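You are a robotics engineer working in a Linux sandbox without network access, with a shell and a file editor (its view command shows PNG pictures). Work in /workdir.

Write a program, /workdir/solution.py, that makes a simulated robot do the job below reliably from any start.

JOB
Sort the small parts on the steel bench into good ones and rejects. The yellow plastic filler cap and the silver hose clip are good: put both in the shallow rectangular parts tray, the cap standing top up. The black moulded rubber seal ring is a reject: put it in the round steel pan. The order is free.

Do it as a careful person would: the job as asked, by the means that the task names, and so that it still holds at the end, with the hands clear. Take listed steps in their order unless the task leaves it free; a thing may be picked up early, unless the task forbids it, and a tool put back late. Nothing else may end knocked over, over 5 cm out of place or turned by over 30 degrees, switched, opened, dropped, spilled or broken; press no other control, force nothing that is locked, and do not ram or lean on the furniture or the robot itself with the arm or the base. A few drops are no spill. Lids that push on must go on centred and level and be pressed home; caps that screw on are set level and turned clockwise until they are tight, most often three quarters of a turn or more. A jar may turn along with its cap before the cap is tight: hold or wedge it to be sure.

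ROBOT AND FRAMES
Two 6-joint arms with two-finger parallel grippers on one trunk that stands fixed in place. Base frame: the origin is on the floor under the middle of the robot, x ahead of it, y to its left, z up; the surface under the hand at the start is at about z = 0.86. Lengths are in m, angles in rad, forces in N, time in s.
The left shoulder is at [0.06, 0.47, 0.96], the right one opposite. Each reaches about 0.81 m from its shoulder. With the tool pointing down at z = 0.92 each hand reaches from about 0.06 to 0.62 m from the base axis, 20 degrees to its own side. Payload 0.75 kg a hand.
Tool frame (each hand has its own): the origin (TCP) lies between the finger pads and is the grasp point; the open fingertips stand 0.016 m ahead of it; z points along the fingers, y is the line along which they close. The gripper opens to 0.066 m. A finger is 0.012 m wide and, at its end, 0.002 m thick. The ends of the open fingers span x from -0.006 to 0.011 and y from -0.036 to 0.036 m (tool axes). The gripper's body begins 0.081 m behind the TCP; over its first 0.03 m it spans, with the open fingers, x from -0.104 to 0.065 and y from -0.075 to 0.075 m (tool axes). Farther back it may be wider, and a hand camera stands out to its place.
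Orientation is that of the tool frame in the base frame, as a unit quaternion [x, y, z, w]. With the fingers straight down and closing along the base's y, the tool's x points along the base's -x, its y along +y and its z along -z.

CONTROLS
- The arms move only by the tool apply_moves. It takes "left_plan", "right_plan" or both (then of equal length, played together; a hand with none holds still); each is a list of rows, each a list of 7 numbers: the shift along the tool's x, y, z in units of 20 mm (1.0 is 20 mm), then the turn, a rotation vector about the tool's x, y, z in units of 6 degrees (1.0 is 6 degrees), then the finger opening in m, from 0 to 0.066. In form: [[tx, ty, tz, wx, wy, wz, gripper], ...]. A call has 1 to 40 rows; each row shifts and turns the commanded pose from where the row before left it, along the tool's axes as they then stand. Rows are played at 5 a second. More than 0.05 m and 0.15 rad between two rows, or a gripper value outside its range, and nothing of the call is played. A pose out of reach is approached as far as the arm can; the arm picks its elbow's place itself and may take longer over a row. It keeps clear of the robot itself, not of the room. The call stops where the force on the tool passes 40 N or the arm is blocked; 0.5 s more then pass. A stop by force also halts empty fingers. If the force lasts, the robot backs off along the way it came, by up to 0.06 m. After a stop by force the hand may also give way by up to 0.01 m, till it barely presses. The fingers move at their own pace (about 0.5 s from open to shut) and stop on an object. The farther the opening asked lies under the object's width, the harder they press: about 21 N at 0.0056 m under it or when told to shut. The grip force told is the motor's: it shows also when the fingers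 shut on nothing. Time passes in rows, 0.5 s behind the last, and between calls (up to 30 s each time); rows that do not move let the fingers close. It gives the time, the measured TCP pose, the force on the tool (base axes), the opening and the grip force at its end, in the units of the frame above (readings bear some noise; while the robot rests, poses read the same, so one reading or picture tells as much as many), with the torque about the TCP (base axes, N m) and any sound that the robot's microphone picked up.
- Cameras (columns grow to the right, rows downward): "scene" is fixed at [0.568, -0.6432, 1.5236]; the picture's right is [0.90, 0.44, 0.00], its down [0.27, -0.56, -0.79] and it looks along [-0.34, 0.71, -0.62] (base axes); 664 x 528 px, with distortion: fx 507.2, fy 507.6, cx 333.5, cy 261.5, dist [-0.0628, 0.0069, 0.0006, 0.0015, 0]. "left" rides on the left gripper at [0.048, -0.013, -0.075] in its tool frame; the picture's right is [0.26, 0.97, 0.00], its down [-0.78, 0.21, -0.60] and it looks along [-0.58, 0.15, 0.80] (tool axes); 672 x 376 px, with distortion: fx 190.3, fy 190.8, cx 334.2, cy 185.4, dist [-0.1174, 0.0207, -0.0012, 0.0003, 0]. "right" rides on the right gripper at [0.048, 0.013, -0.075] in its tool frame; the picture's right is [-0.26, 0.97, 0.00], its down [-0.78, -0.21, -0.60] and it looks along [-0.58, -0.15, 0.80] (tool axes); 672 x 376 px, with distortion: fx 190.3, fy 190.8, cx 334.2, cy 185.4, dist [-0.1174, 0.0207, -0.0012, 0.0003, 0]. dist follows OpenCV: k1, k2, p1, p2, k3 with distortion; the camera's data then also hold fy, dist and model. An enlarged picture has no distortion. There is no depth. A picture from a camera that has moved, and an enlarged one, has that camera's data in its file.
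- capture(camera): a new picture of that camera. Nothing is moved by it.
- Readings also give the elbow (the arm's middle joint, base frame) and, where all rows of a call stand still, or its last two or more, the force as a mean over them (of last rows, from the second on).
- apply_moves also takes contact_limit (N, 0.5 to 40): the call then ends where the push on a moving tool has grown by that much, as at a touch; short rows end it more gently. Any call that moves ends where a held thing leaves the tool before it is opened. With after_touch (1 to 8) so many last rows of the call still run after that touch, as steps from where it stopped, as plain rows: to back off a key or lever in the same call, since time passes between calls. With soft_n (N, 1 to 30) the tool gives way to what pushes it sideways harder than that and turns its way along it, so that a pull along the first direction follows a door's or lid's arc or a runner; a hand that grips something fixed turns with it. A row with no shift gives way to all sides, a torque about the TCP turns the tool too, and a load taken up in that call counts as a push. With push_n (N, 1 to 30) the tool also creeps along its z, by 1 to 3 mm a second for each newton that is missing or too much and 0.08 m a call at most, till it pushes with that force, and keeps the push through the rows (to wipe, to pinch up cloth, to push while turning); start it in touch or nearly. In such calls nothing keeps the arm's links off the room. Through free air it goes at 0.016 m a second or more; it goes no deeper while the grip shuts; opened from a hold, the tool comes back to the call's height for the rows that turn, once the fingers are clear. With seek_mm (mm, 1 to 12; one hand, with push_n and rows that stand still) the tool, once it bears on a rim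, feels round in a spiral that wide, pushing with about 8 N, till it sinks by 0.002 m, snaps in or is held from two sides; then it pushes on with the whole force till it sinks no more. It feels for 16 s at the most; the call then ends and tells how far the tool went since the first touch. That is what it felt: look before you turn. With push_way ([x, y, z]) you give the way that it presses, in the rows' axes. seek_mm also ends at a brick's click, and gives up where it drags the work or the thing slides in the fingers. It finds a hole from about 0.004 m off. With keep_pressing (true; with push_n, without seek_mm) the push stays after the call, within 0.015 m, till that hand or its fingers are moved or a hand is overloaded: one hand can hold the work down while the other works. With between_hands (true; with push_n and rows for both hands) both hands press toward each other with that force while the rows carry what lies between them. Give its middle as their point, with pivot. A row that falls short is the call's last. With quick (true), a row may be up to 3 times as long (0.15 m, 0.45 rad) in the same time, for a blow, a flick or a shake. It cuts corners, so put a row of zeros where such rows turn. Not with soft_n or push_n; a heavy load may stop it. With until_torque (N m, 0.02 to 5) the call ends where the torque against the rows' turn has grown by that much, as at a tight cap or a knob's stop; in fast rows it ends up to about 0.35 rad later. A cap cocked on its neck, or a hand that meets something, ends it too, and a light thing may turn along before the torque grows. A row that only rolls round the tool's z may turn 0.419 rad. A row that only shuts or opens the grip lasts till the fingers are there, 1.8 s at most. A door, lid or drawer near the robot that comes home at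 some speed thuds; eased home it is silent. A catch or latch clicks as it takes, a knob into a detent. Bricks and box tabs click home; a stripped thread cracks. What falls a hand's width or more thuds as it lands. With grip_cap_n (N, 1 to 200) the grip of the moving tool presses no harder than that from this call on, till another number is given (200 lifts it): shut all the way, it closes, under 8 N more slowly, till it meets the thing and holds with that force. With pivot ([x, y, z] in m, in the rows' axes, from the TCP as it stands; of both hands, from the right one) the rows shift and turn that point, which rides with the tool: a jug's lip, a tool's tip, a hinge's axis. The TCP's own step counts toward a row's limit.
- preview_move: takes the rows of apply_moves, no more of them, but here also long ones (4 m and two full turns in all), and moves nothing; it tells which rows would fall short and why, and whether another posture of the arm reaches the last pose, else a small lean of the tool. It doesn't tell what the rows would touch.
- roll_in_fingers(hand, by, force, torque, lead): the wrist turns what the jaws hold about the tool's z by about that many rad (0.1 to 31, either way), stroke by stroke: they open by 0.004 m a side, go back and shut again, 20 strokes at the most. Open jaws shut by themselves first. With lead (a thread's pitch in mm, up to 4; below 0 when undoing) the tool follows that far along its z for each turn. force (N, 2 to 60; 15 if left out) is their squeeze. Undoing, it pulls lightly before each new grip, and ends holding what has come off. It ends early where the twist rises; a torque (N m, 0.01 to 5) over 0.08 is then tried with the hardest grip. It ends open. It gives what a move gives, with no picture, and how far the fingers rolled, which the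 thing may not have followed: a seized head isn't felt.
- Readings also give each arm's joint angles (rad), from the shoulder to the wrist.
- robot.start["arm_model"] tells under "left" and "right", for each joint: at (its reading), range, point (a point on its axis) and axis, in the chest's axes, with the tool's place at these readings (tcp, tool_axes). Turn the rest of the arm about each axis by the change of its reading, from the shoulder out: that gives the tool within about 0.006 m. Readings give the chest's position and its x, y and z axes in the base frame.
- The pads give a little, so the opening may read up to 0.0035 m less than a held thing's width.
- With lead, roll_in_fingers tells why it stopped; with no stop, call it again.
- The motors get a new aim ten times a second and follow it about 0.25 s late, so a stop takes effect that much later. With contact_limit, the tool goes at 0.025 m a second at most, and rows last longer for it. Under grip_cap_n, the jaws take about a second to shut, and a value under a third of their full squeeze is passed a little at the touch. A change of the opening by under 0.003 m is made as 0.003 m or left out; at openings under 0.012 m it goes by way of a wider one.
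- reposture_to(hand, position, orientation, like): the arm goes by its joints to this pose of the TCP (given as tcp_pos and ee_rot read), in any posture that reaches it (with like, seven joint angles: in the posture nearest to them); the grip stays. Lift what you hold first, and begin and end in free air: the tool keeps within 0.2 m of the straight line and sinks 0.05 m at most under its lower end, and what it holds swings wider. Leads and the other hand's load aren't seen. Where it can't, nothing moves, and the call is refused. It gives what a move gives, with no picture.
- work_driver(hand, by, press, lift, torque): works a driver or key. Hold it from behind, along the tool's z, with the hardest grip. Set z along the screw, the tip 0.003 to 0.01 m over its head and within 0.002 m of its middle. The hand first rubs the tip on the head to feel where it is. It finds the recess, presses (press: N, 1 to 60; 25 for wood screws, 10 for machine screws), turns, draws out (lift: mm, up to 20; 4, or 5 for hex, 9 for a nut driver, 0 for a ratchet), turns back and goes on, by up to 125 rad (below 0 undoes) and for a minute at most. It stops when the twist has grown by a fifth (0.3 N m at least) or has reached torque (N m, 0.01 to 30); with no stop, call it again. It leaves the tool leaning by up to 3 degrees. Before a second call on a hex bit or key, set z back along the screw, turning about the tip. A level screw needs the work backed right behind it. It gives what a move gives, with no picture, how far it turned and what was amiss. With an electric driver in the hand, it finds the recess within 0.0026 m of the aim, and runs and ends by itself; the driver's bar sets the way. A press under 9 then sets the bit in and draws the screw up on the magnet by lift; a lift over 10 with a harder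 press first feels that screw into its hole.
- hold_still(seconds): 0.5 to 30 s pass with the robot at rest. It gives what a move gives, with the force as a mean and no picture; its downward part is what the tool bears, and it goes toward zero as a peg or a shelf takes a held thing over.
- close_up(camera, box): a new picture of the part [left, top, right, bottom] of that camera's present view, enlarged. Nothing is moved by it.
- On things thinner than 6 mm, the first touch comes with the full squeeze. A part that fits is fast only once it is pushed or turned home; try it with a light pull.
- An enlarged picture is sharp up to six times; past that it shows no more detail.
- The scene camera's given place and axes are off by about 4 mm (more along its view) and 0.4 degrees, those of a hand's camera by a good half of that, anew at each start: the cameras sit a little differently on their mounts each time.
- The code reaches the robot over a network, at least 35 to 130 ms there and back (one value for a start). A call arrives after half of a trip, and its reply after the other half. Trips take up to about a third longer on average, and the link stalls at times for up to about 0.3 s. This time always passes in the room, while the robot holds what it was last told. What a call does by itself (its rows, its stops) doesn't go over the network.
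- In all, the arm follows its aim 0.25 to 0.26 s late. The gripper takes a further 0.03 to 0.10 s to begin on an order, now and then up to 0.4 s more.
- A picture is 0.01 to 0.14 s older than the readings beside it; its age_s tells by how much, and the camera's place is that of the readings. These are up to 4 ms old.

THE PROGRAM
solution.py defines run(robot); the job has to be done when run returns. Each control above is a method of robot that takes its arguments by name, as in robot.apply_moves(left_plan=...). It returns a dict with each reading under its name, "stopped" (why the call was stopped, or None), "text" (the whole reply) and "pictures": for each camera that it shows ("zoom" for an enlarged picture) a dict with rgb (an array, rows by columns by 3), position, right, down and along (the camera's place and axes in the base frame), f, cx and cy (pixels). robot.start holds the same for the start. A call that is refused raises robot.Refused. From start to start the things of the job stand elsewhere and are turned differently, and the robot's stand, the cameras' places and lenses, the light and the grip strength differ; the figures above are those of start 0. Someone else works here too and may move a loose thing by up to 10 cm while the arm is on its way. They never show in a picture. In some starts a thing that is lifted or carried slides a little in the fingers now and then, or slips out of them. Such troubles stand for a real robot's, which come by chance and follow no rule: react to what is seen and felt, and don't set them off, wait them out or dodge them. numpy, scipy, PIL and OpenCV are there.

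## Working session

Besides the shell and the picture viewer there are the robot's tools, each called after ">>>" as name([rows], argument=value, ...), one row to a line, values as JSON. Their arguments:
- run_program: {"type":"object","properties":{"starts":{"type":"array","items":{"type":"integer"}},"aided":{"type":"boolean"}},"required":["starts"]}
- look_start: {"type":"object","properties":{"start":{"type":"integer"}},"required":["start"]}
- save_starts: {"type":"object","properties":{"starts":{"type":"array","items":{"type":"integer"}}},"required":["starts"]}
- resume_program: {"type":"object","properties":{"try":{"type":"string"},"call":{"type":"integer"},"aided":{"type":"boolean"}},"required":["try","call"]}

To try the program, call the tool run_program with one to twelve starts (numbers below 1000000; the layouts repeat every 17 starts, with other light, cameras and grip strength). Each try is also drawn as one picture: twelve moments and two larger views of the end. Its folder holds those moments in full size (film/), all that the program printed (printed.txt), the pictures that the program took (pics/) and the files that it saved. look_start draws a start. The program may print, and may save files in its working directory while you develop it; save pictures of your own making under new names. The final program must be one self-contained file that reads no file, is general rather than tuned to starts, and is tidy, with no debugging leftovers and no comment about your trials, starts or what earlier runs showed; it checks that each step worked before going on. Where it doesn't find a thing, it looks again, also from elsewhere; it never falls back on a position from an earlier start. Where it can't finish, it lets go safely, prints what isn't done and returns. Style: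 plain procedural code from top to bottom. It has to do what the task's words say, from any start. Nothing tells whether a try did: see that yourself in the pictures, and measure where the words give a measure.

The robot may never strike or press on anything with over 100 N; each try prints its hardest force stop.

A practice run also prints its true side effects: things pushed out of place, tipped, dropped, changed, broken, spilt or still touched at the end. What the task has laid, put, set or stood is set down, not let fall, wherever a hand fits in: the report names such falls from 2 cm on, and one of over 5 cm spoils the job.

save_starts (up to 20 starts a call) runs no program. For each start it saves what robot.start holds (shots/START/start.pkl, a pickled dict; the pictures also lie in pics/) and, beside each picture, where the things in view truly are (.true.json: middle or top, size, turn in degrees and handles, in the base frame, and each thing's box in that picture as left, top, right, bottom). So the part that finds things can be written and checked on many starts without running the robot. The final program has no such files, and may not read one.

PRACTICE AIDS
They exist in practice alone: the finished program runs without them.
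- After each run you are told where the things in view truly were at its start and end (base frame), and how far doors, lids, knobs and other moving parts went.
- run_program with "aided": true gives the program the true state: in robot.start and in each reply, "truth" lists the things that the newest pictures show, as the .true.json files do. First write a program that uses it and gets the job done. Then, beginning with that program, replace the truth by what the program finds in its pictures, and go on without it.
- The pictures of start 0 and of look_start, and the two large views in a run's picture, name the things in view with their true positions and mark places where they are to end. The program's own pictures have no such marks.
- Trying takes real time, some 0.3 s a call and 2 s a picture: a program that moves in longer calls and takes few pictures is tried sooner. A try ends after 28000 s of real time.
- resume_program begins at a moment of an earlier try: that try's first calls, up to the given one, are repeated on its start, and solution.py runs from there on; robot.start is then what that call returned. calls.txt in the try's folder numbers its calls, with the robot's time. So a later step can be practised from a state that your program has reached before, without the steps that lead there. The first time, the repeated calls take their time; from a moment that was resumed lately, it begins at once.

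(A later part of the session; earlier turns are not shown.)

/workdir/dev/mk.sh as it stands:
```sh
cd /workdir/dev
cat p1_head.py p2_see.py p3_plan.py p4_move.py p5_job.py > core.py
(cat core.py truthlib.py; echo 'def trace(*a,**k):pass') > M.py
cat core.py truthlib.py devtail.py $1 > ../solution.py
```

>>> run_program(starts=[1001,1002,1003,1004,1005,1006,1007,1008,1009,1010,1011,1012])

```text
start 1001: the program ran to its end; ended at 175 s after 180 calls; force stops 0; side effects: none; picture: runs/014_start1001/film.png
truly, at the start (base frame, m): oil filler cap middle [0.33, -0.18, 0.873], turned -90.0 degrees; parts tray top [0.52, -0.18, 0.863], turned -90.0 degrees; 36 mm hose clip middle [0.395, -0.154, 0.866], turned 111.0 degrees; 72 mm oil seal middle [0.311, -0.092, 0.865], turned -48.0 degrees; drip pan middle [0.342, 0.232, 0.893], turned -165.0 degrees; parts tray middle [0.52, -0.18, 0.875], turned -90.0 degrees; combination spanner middle [0.53, 0.159, 0.864], turned -96.0 degrees; sponge middle [0.52, -0.35, 0.876]; fitting bench bushes drawer middle [0.342, -0.09, 0.721], slid to 0.0 (shut 0.0, open 0.288); wrench socket middle [0.65, 0.08, 0.879], turned -90.0 degrees
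truly, at the end (base frame, m): oil filler cap middle [0.524, -0.223, 0.876], turned -117.0 degrees; parts tray top [0.521, -0.185, 0.863], turned -90.0 degrees; 36 mm hose clip middle [0.514, -0.13, 0.869], turned 101.0 degrees; 72 mm oil seal middle [0.361, 0.259, 0.869], turned -2.0 degrees; drip pan middle [0.342, 0.236, 0.893], turned -164.0 degrees; sponge middle [0.52, -0.35, 0.876]
truly, parts that move: fitting bench bushes drawer slides from 0 (shut) to 288 (open) mm: 0 at the start, 0 to 0 on the way, 0 at the end; fitting bench sockets drawer slides from 0 (shut) to 288 (open) mm: 0 at the start, 0 to 0 on the way, 0 at the end; valve spring retainer slides from 0 (shut) to 18 (open) mm: -0 at the start, -0 to -0 on the way, -0 at the end
Done: the cap and the clip are in the tray, the seal is in the pan.

start 1002: the program ran to its end; ended at 148 s after 159 calls; force stops 0; side effects: none; picture: runs/014_start1002/film.png
truly, at the start (base frame, m): oil filler cap middle [0.33, -0.08, 0.873], turned -90.0 degrees; parts tray top [0.52, -0.08, 0.863], turned -90.0 degrees; 36 mm hose clip middle [0.352, -0.238, 0.866], turned 27.0 degrees; 72 mm oil seal middle [0.346, 0.016, 0.865], turned -27.0 degrees; drip pan middle [0.339, 0.286, 0.893], turned -35.0 degrees; parts tray middle [0.52, -0.08, 0.875], turned -90.0 degrees; sponge middle [0.52, -0.25, 0.876]; combination spanner middle [0.53, 0.259, 0.864], turned -96.0 degrees; fitting bench bushes drawer middle [0.342, 0.01, 0.721], slid to 0.0 (shut 0.0, open 0.288)
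truly, at the end (base frame, m): oil filler cap middle [0.529, -0.08, 0.876], turned -78.0 degrees; parts tray top [0.516, -0.083, 0.863], turned -90.0 degrees; 36 mm hose clip middle [0.513, -0.136, 0.869], turned 10.0 degrees; 72 mm oil seal middle [0.349, 0.26, 0.869], turned 10.0 degrees; drip pan middle [0.341, 0.29, 0.893], turned -35.0 degrees; 62 mm ball bearing middle [0.59, 0.4, 0.869], turned -90.0 degrees
truly, parts that move: fitting bench bushes drawer slides from 0 (shut) to 288 (open) mm: 0 at the start, 0 to 0 on the way, 0 at the end; fitting bench sockets drawer slides from 0 (shut) to 288 (open) mm: 0 at the start, 0 to 0 on the way, 0 at the end; fitting bench springs drawer slides from 0 (shut) to 288 (open) mm: 0 at the start, 0 to 0 on the way, 0 at the end; valve spring retainer slides from 0 (shut) to 18 (open) mm: -0 at the start, -0 to -0 on the way, -0 at the end
Done: the cap and the clip are in the tray, the seal is in the pan.

start 1003: the program ran to its end; ended at 212 s after 204 calls; force stops 0; side effects: none; picture: runs/014_start1003/film.png
truly, at the start (base frame, m): oil filler cap middle [0.33, -0.08, 0.873], turned -90.0 degrees; parts tray top [0.52, -0.08, 0.863], turned -90.0 degrees; 36 mm hose clip middle [0.357, -0.238, 0.866], turned -155.0 degrees; 72 mm oil seal middle [0.356, 0.036, 0.865], turned -140.0 degrees; drip pan middle [0.323, 0.208, 0.893], turned -180.0 degrees; parts tray middle [0.52, -0.08, 0.875], turned -90.0 degrees; sponge middle [0.52, -0.25, 0.876]; combination spanner middle [0.53, 0.259, 0.864], turned -96.0 degrees; fitting bench bushes drawer middle [0.342, 0.01, 0.721], slid to 0.0 (shut 0.0, open 0.288)
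truly, at the end (base frame, m): oil filler cap middle [0.5, -0.124, 0.876], turned -155.0 degrees; parts tray top [0.52, -0.08, 0.863], turned -90.0 degrees; 36 mm hose clip middle [0.536, -0.061, 0.869], turned -126.0 degrees; 72 mm oil seal middle [0.347, 0.209, 0.869], turned -121.0 degrees; drip pan middle [0.325, 0.21, 0.893], turned -180.0 degrees; 62 mm ball bearing middle [0.59, 0.4, 0.869], turned -90.0 degrees
truly, parts that move: fitting bench bushes drawer slides from 0 (shut) to 288 (open) mm: 0 at the start, 0 to 0 on the way, 0 at the end; fitting bench sockets drawer slides from 0 (shut) to 288 (open) mm: 0 at the start, 0 to 0 on the way, 0 at the end; fitting bench springs drawer slides from 0 (shut) to 288 (open) mm: 0 at the start, 0 to 0 on the way, 0 at the end; valve spring retainer slides from 0 (shut) to 18 (open) mm: -0 at the start, -0 to -0 on the way, -0 at the end
Done: the cap and the clip are in the tray, the seal is in the pan.

start 1004: the program ran to its end; ended at 152 s after 160 calls; force stops 0; side effects: none; picture: runs/014_start1004/film.png
truly, at the start (base frame, m): oil filler cap middle [0.38, 0.02, 0.873], turned -90.0 degrees; parts tray top [0.57, 0.02, 0.863], turned -90.0 degrees; 36 mm hose clip middle [0.412, -0.137, 0.866], turned -10.0 degrees; 72 mm oil seal middle [0.387, 0.108, 0.865], turned 177.0 degrees; drip pan middle [0.393, 0.297, 0.893], turned -74.0 degrees; sponge middle [0.57, -0.15, 0.876]; parts tray middle [0.57, 0.02, 0.875], turned -90.0 degrees; combination spanner middle [0.58, 0.359, 0.864], turned -96.0 degrees; fitting bench bushes drawer middle [0.392, 0.11, 0.721], slid to 0.0 (shut 0.0, open 0.288)
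truly, at the end (base frame, m): oil filler cap middle [0.572, 0.074, 0.876], turned -42.0 degrees; parts tray top [0.569, 0.022, 0.863], turned -90.0 degrees; 36 mm hose clip middle [0.583, -0.031, 0.869], turned 6.0 degrees; 72 mm oil seal middle [0.392, 0.278, 0.869], turned -163.0 degrees; drip pan middle [0.393, 0.297, 0.893], turned -74.0 degrees
truly, parts that move: fitting bench bushes drawer slides from 0 (shut) to 288 (open) mm: 0 at the start, 0 to 0 on the way, 0 at the end; fitting bench springs drawer slides from 0 (shut) to 288 (open) mm: 0 at the start, 0 to 0 on the way, 0 at the end; valve spring retainer slides from 0 (shut) to 18 (open) mm: -0 at the start, -0 to -0 on the way, -0 at the end
Done: the cap and the clip are in the tray, the seal is in the pan.

start 1005: the program ran to its end; ended at 174 s after 184 calls; force stops 0; side effects: none; picture: runs/014_start1005/film.png
truly, at the start (base frame, m): oil filler cap middle [0.38, 0.12, 0.873], turned -90.0 degrees; parts tray top [0.57, 0.12, 0.863], turned -90.0 degrees; 36 mm hose clip middle [0.392, -0.059, 0.866], turned 108.0 degrees; 72 mm oil seal middle [0.332, 0.206, 0.865], turned -142.0 degrees; drip pan middle [0.409, 0.472, 0.893], turned -69.0 degrees; combination spanner middle [0.58, 0.459, 0.864], turned -96.0 degrees; fitting bench bushes drawer middle [0.392, 0.21, 0.721], slid to 0.0 (shut 0.0, open 0.288); parts tray middle [0.57, 0.12, 0.875], turned -90.0 degrees
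truly, at the end (base frame, m): oil filler cap middle [0.583, 0.108, 0.876], turned -72.0 degrees; parts tray top [0.568, 0.124, 0.863], turned -90.0 degrees; 36 mm hose clip middle [0.566, 0.2, 0.869], turned 170.0 degrees; 72 mm oil seal middle [0.406, 0.468, 0.869], turned -90.0 degrees; drip pan middle [0.404, 0.478, 0.893], turned -68.0 degrees; combination spanner middle [0.58, 0.459, 0.864], turned -96.0 degrees
truly, parts that move: fitting bench bushes drawer slides from 0 (shut) to 288 (open) mm: 0 at the start, 0 to 0 on the way, 0 at the end; fitting bench springs drawer slides from 0 (shut) to 288 (open) mm: 0 at the start, 0 to 0 on the way, 0 at the end; valve spring retainer slides from 0 (shut) to 18 (open) mm: -0 at the start, -0 to -0 on the way, -0 at the end
Done: the cap and the clip are in the tray, the seal is in the pan.

start 1006: the program ran to its end; ended at 156 s after 156 calls; force stops 0; side effects: none; picture: runs/014_start1006/film.png
truly, at the start (base frame, m): oil filler cap middle [0.33, -0.18, 0.873], turned -90.0 degrees; parts tray top [0.52, -0.18, 0.863], turned -90.0 degrees; 36 mm hose clip middle [0.262, -0.186, 0.866], turned 66.0 degrees; 72 mm oil seal middle [0.296, -0.076, 0.865], turned -162.0 degrees; drip pan middle [0.342, 0.138, 0.893], turned -162.0 degrees; combination spanner middle [0.53, 0.159, 0.864], turned -96.0 degrees; parts tray middle [0.52, -0.18, 0.875], turned -90.0 degrees; sponge middle [0.52, -0.35, 0.876]; fitting bench bushes drawer middle [0.342, -0.09, 0.721], slid to 0.0 (shut 0.0, open 0.288); wrench socket middle [0.65, 0.08, 0.879], turned -90.0 degrees
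truly, at the end (base frame, m): oil filler cap middle [0.523, -0.224, 0.876], turned -89.0 degrees; parts tray top [0.52, -0.183, 0.863], turned -90.0 degrees; 36 mm hose clip middle [0.521, -0.131, 0.869], turned 17.0 degrees; 72 mm oil seal middle [0.35, 0.13, 0.869], turned -162.0 degrees; drip pan middle [0.34, 0.144, 0.893], turned -161.0 degrees; sponge middle [0.52, -0.35, 0.876]
truly, parts that move: fitting bench bushes drawer slides from 0 (shut) to 288 (open) mm: 0 at the start, 0 to 0 on the way, 0 at the end; fitting bench sockets drawer slides from 0 (shut) to 288 (open) mm: 0 at the start, 0 to 0 on the way, 0 at the end; valve spring retainer slides from 0 (shut) to 18 (open) mm: -0 at the start, -0 to -0 on the way, -0 at the end
Done: the cap and the clip are in the tray, the seal is in the pan.

start 1007: the program ran to its end; ended at 271 s after 236 calls; force stops 1, the hardest at 40 N; side effects: none; picture: runs/014_start1007/film.png
truly, at the start (base frame, m): oil filler cap middle [0.43, -0.03, 0.873], turned -90.0 degrees; parts tray top [0.62, -0.03, 0.863], turned -90.0 degrees; 36 mm hose clip middle [0.448, -0.162, 0.866], turned -158.0 degrees; 72 mm oil seal middle [0.401, 0.071, 0.865], turned -150.0 degrees; drip pan middle [0.45, 0.279, 0.893], turned 88.0 degrees; fitting bench bushes drawer middle [0.442, 0.06, 0.721], slid to 0.0 (shut 0.0, open 0.288); parts tray middle [0.62, -0.03, 0.875], turned -90.0 degrees
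truly, at the end (base frame, m): oil filler cap middle [0.6, -0.101, 0.876], turned -155.0 degrees; parts tray top [0.617, -0.033, 0.863], turned -91.0 degrees; 36 mm hose clip middle [0.632, -0.031, 0.869], turned 128.0 degrees; 72 mm oil seal middle [0.451, 0.255, 0.869], turned -119.0 degrees; drip pan middle [0.449, 0.276, 0.893], turned 89.0 degrees
truly, parts that move: fitting bench bushes drawer slides from 0 (shut) to 288 (open) mm: 0 at the start, 0 to 0 on the way, 0 at the end; fitting bench springs drawer slides from 0 (shut) to 288 (open) mm: 0 at the start, 0 to 0 on the way, 0 at the end; valve spring retainer slides from 0 (shut) to 18 (open) mm: -0 at the start, -0 to -0 on the way, -0 at the end; fitting bench sockets drawer slides from 0 (shut) to 288 (open) mm: 0 at the start, 0 to 0 on the way, 0 at the end
Done: the cap and the clip are in the tray, the seal is in the pan.

start 1008: the program ran to its end; ended at 147 s after 156 calls; force stops 0; side effects: none; picture: runs/014_start1008/film.png
truly, at the start (base frame, m): oil filler cap middle [0.38, 0.07, 0.873], turned -90.0 degrees; parts tray top [0.57, 0.07, 0.863], turned -90.0 degrees; 36 mm hose clip middle [0.36, -0.068, 0.866], turned 71.0 degrees; 72 mm oil seal middle [0.326, 0.199, 0.865], turned 97.0 degrees; drip pan middle [0.433, 0.476, 0.893], turned 111.0 degrees; combination spanner middle [0.58, 0.409, 0.864], turned -96.0 degrees; wrench socket middle [0.7, 0.33, 0.879], turned -90.0 degrees; 62 mm ball bearing middle [0.64, 0.55, 0.869], turned -90.0 degrees; parts tray middle [0.57, 0.07, 0.875], turned -90.0 degrees; fitting bench bushes drawer middle [0.392, 0.16, 0.721], slid to 0.0 (shut 0.0, open 0.288); valve spring retainer middle [0.74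, 0.44, 0.899], slid to -0.0 (shut 0.0, open 0.018)
truly, at the end (base frame, m): oil filler cap middle [0.561, 0.132, 0.876], turned -28.0 degrees; parts tray top [0.568, 0.07, 0.863], turned -90.0 degrees; 36 mm hose clip middle [0.599, 0.074, 0.869], turned 123.0 degrees; 72 mm oil seal middle [0.429, 0.456, 0.869], turned 134.0 degrees; drip pan middle [0.432, 0.474, 0.893], turned 111.0 degrees; combination spanner middle [0.58, 0.409, 0.864], turned -96.0 degrees
truly, parts that move: fitting bench bushes drawer slides from 0 (shut) to 288 (open) mm: 0 at the start, 0 to 0 on the way, 0 at the end; valve spring retainer slides from 0 (shut) to 18 (open) mm: -0 at the start, -0 to -0 on the way, -0 at the end; fitting bench springs drawer slides from 0 (shut) to 288 (open) mm: 0 at the start, 0 to 0 on the way, 0 at the end
Done: the cap and the clip are in the tray, the seal is in the pan.

start 1009: the program ran to its end; ended at 144 s after 151 calls; force stops 0; side effects: none; picture: runs/014_start1009/film.png
truly, at the start (base frame, m): oil filler cap middle [0.33, -0.18, 0.873], turned -90.0 degrees; parts tray top [0.52, -0.18, 0.863], turned -90.0 degrees; 36 mm hose clip middle [0.389, -0.314, 0.866], turned 156.0 degrees; 72 mm oil seal middle [0.353, -0.073, 0.865], turned 61.0 degrees; drip pan middle [0.34, 0.214, 0.893], turned -58.0 degrees; sponge middle [0.52, -0.35, 0.876]; parts tray middle [0.52, -0.18, 0.875], turned -90.0 degrees; 62 mm ball bearing middle [0.59, 0.3, 0.869], turned -90.0 degrees; piston middle [0.69, 0.44, 0.894], turned -90.0 degrees; valve tappet middle [0.68, 0.6, 0.884], turned -90.0 degrees; plain rocker bush middle [0.64, 0.67, 0.874], turned -90.0 degrees; valve spring retainer middle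 [0.69, 0.26, 0.899], slid to -0.0 (shut 0.0, open 0.018); combination spanner middle [0.53, 0.159, 0.864], turned -96.0 degrees; valve spring middle [0.69, 0.26, 0.874], turned -90.0 degrees
truly, at the end (base frame, m): oil filler cap middle [0.515, -0.217, 0.876], turned -107.0 degrees; parts tray top [0.516, -0.178, 0.863], turned -90.0 degrees; 36 mm hose clip middle [0.513, -0.137, 0.869], turned -96.0 degrees; 72 mm oil seal middle [0.368, 0.217, 0.869], turned 111.0 degrees; drip pan middle [0.34, 0.214, 0.893], turned -58.0 degrees; sponge middle [0.52, -0.35, 0.876]
truly, parts that move: valve spring retainer slides from 0 (shut) to 18 (open) mm: -0 at the start, -0 to -0 on the way, -0 at the end
Done: the cap and the clip are in the tray, the seal is in the pan.

start 1010: the program ran to its end; ended at 161 s after 169 calls; force stops 0; side effects: none; picture: runs/014_start1010/film.png
truly, at the start (base frame, m): oil filler cap middle [0.43, -0.03, 0.873], turned -90.0 degrees; parts tray top [0.62, -0.03, 0.863], turned -90.0 degrees; 36 mm hose clip middle [0.469, -0.19, 0.866], turned 28.0 degrees; 72 mm oil seal middle [0.428, 0.082, 0.865], turned -126.0 degrees; drip pan middle [0.464, 0.28, 0.893], turned -90.0 degrees; combination spanner middle [0.63, 0.309, 0.864], turned -96.0 degrees; fitting bench bushes drawer middle [0.442, 0.06, 0.721], slid to 0.0 (shut 0.0, open 0.288); parts tray middle [0.62, -0.03, 0.875], turned -90.0 degrees; sponge middle [0.62, -0.2, 0.876]
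truly, at the end (base frame, m): oil filler cap middle [0.6, -0.1, 0.876], turned -146.0 degrees; parts tray top [0.619, -0.03, 0.863], turned -90.0 degrees; 36 mm hose clip middle [0.643, -0.035, 0.869], turned 28.0 degrees; 72 mm oil seal middle [0.465, 0.251, 0.869], turned -118.0 degrees; drip pan middle [0.463, 0.279, 0.893], turned -90.0 degrees
truly, parts that move: fitting bench bushes drawer slides from 0 (shut) to 288 (open) mm: 0 at the start, 0 to 0 on the way, 0 at the end; fitting bench springs drawer slides from 0 (shut) to 288 (open) mm: 0 at the start, 0 to 0 on the way, 0 at the end; valve spring retainer slides from 0 (shut) to 18 (open) mm: -0 at the start, -0 to -0 on the way, -0 at the end; fitting bench sockets drawer slides from 0 (shut) to 288 (open) mm: 0 at the start, 0 to 0 on the way, 0 at the end
Done: the cap and the clip are in the tray, the seal is in the pan.

start 1011: the program ran to its end; ended at 163 s after 166 calls; force stops 0; side effects: none; picture: runs/014_start1011/film.png
truly, at the start (base frame, m): oil filler cap middle [0.43, -0.08, 0.873], turned -90.0 degrees; parts tray top [0.62, -0.08, 0.863], turned -90.0 degrees; 36 mm hose clip middle [0.349, -0.125, 0.866], turned -110.0 degrees; 72 mm oil seal middle [0.397, 0.023, 0.865], turned 97.0 degrees; drip pan middle [0.449, 0.231, 0.893], turned 37.0 degrees; parts tray middle [0.62, -0.08, 0.875], turned -90.0 degrees; fitting bench bushes drawer middle [0.442, 0.01, 0.721], slid to 0.0 (shut 0.0, open 0.288); sponge middle [0.62, -0.25, 0.876]
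truly, at the end (base frame, m): oil filler cap middle [0.64, -0.089, 0.876], turned -101.0 degrees; parts tray top [0.621, -0.082, 0.863], turned -90.0 degrees; 36 mm hose clip middle [0.596, -0.143, 0.869], turned -177.0 degrees; 72 mm oil seal middle [0.507, 0.19, 0.869], turned 95.0 degrees; drip pan middle [0.507, 0.22, 0.893], turned 37.0 degrees
truly, parts that move: fitting bench bushes drawer slides from 0 (shut) to 288 (open) mm: 0 at the start, 0 to 0 on the way, 0 at the end; fitting bench sockets drawer slides from 0 (shut) to 288 (open) mm: 0 at the start, 0 to 0 on the way, 0 at the end; fitting bench springs drawer slides from 0 (shut) to 288 (open) mm: 0 at the start, 0 to 0 on the way, 0 at the end; valve spring retainer slides from 0 (shut) to 18 (open) mm: -0 at the start, -0 to -0 on the way, -0 at the end
Done: the cap and the clip are in the tray, the seal is in the pan.

start 1012: the program ran to its end; ended at 170 s after 182 calls; force stops 0; side effects: none; picture: runs/014_start1012/film.png
truly, at the start (base frame, m): oil filler cap middle [0.33, -0.08, 0.873], turned -90.0 degrees; parts tray top [0.52, -0.08, 0.863], turned -90.0 degrees; 36 mm hose clip middle [0.4, -0.271, 0.866], turned -158.0 degrees; 72 mm oil seal middle [0.35, 0.049, 0.865], turned 36.0 degrees; drip pan middle [0.4, 0.277, 0.893], turned -7.0 degrees; sponge middle [0.52, -0.25, 0.876]; parts tray middle [0.52, -0.08, 0.875], turned -90.0 degrees; combination spanner middle [0.53, 0.259, 0.864], turned -96.0 degrees; fitting bench bushes drawer middle [0.342, 0.01, 0.721], slid to 0.0 (shut 0.0, open 0.288)
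truly, at the end (base frame, m): oil filler cap middle [0.5, -0.132, 0.876], turned -154.0 degrees; parts tray top [0.52, -0.08, 0.863], turned -90.0 degrees; 36 mm hose clip middle [0.521, -0.071, 0.869], turned -110.0 degrees; 72 mm oil seal middle [0.397, 0.258, 0.869], turned 77.0 degrees; drip pan middle [0.4, 0.277, 0.893], turned -7.0 degrees; 62 mm ball bearing middle [0.59, 0.4, 0.869], turned -90.0 degrees
truly, parts that move: fitting bench bushes drawer slides from 0 (shut) to 288 (open) mm: 0 at the start, 0 to 0 on the way, 0 at the end; fitting bench sockets drawer slides from 0 (shut) to 288 (open) mm: 0 at the start, 0 to 0 on the way, 0 at the end; valve spring retainer slides from 0 (shut) to 18 (open) mm: -0 at the start, -0 to -0 on the way, -0 at the end
Done: the cap and the clip are in the tray, the seal is in the pan.
```

```bash
cd /workdir/runs; cp ../solution.py ../dev/safe1.py; ls 014_start1007/film; ls 014_start1007/pics | tail -12; head -c 1500 014_start1007/calls.txt; echo; grep -n -i 'stop\|left the' 014_start10*/calls.txt | cut -c1-260
```

```text
00_0s.png
01_11s.png
02_32s.png
03_42s.png
04_63s.png
05_74s.png
06_100s.png
07_124s.png
08_162s.png
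09_186s.png
10_244s.png
11_271s.png
259_zoom.json
259_zoom.png
260_zoom.json
260_zoom.png
261_zoom.json
261_zoom.png
262_zoom.json
262_zoom.png
263_zoom.json
263_zoom.png
264_zoom.json
264_zoom.png
1 3.2 s apply_moves
2 6.2 s apply_moves
3 6.2 s capture
4 6.4 s close_up
5 6.6 s close_up
6 7.6 s close_up
7 9.3 s close_up
8 9.6 s close_up
9 10.0 s close_up
10 10.7 s close_up
11 11.2 s close_up
12 16.4 s apply_moves
13 16.4 s capture
14 16.5 s close_up
15 17.9 s apply_moves
16 18.0 s capture
17 18.1 s close_up
18 19.3 s apply_moves
19 20.1 s apply_moves
20 20.8 s apply_moves
21 21.6 s apply_moves
22 22.4 s apply_moves
23 23.2 s apply_moves
24 23.9 s apply_moves
25 25.3 s apply_moves
26 26.7 s apply_moves
27 27.9 s apply_moves
28 29.1 s apply_moves
29 31.8 s apply_moves
30 31.9 s capture
31 32.3 s capture
32 33.3 s apply_moves
33 34.3 s apply_moves
34 35.2 s apply_moves
35 36.2 s apply_moves
36 37.2 s apply_moves
37 38.2 s apply_moves
38 39.1 s apply_moves
39 39.9 s apply_moves
40 40.7 s apply_moves
41 41.5 s apply_moves
42 42.2 s apply_moves
43 43.0 s apply_moves
44 44.0 s apply_moves
45 45.4 s apply_moves
46 46.8 s apply_moves
47 47.7 s apply_moves
48 48.7 s apply_moves
49 50.0 s apply_moves
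50 50.0 s capture
51 50.1 s close_up
52 51.1 s apply_moves
53 53.7 s apply_moves
54 53.8 s capture
55 53.9 s close_up
56 54.2 s close_up
57 55.1 s close_up
58 56.5 s close_up
59 56.8 s close_up
60 57.3 s close_up
61 58.0 s close_up
62 58.6 s close_up
63 62.7 s apply_moves
64 62.8 s capture
65 62.9 s close_up
66 64.8 s apply_moves
67 64.8 s capture
68 64.9 s close_up
69 66.6 s apply_moves
70 68.0 s apply_moves
71 68.9 s apply_moves
72 69.9 s apply_moves
73 70.9 s apply_moves
74 74.1 s 
```

View /workdir/runs/014_start1007/film.png

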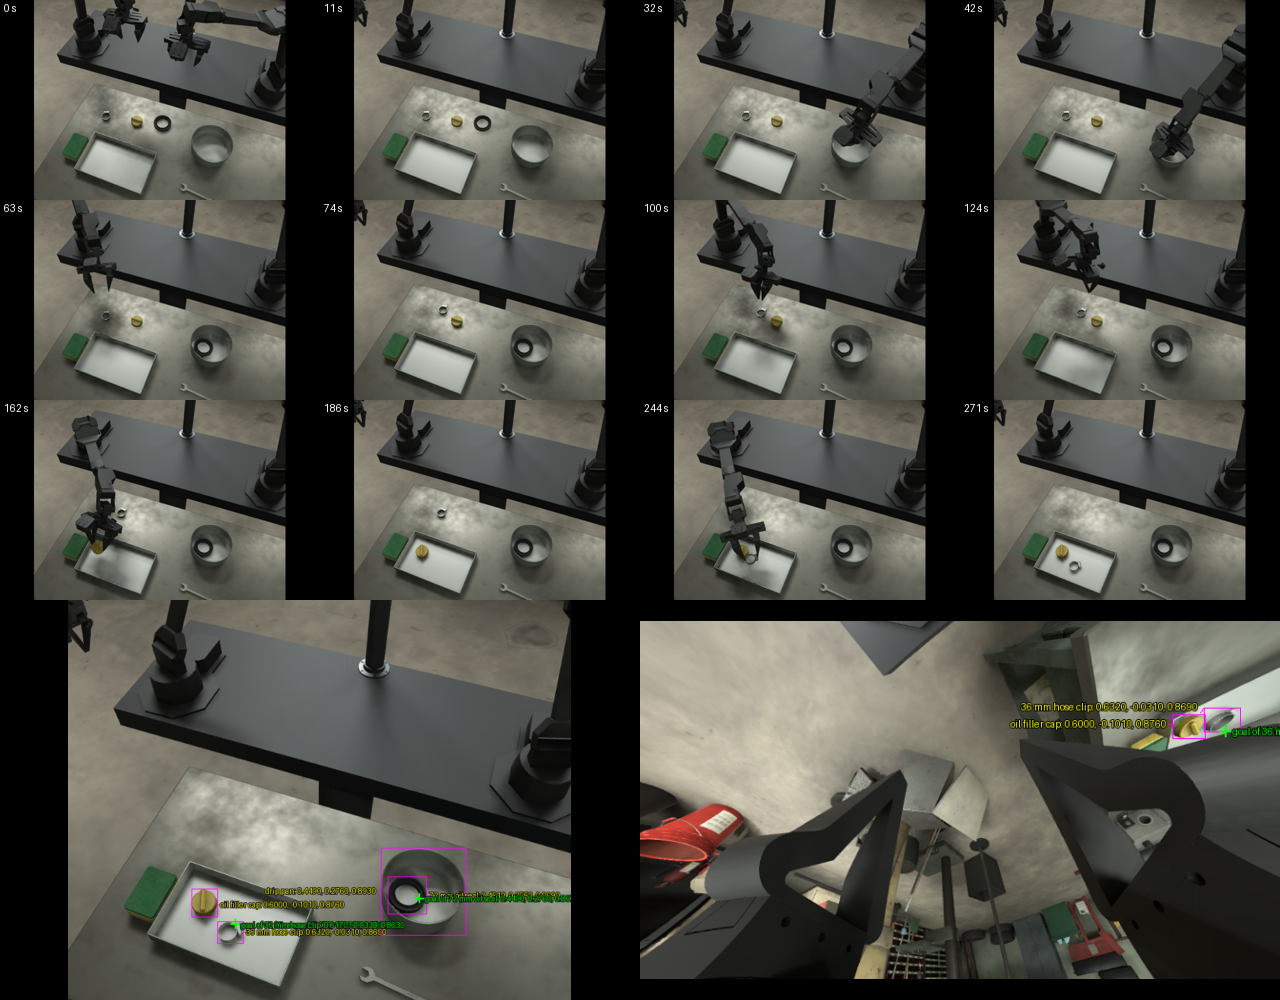

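```bash
cd /workdir/dev; sh mk.sh; cat > ends.py <<'E'
import sys,glob
from PIL import Image,ImageDraw
fs=sorted(glob.glob(f'/workdir/runs/{sys.argv[1]}*/film/11_*.png'))
W=4;w,h=400,250
o=Image.new('RGB',(W*w,h*((len(fs)+W-1)//W)))
for i,f in enumerate(fs):
    im=Image.open(f).convert('RGB');a,b=im.size
    im=im.crop((int(a*0.0),int(b*0.40),int(a*0.96),int(b*1.0))).resize((w,h),Image.LANCZOS)
    ImageDraw.Draw(im).text((4,4),f.split('/')[3],fill='yellow');o.paste(im,(i%W*w,i//W*h))
o.save('/tmp/ends.png');print(len(fs),a,b)
E
python ends.py 014
```

```text
12 640 400
```

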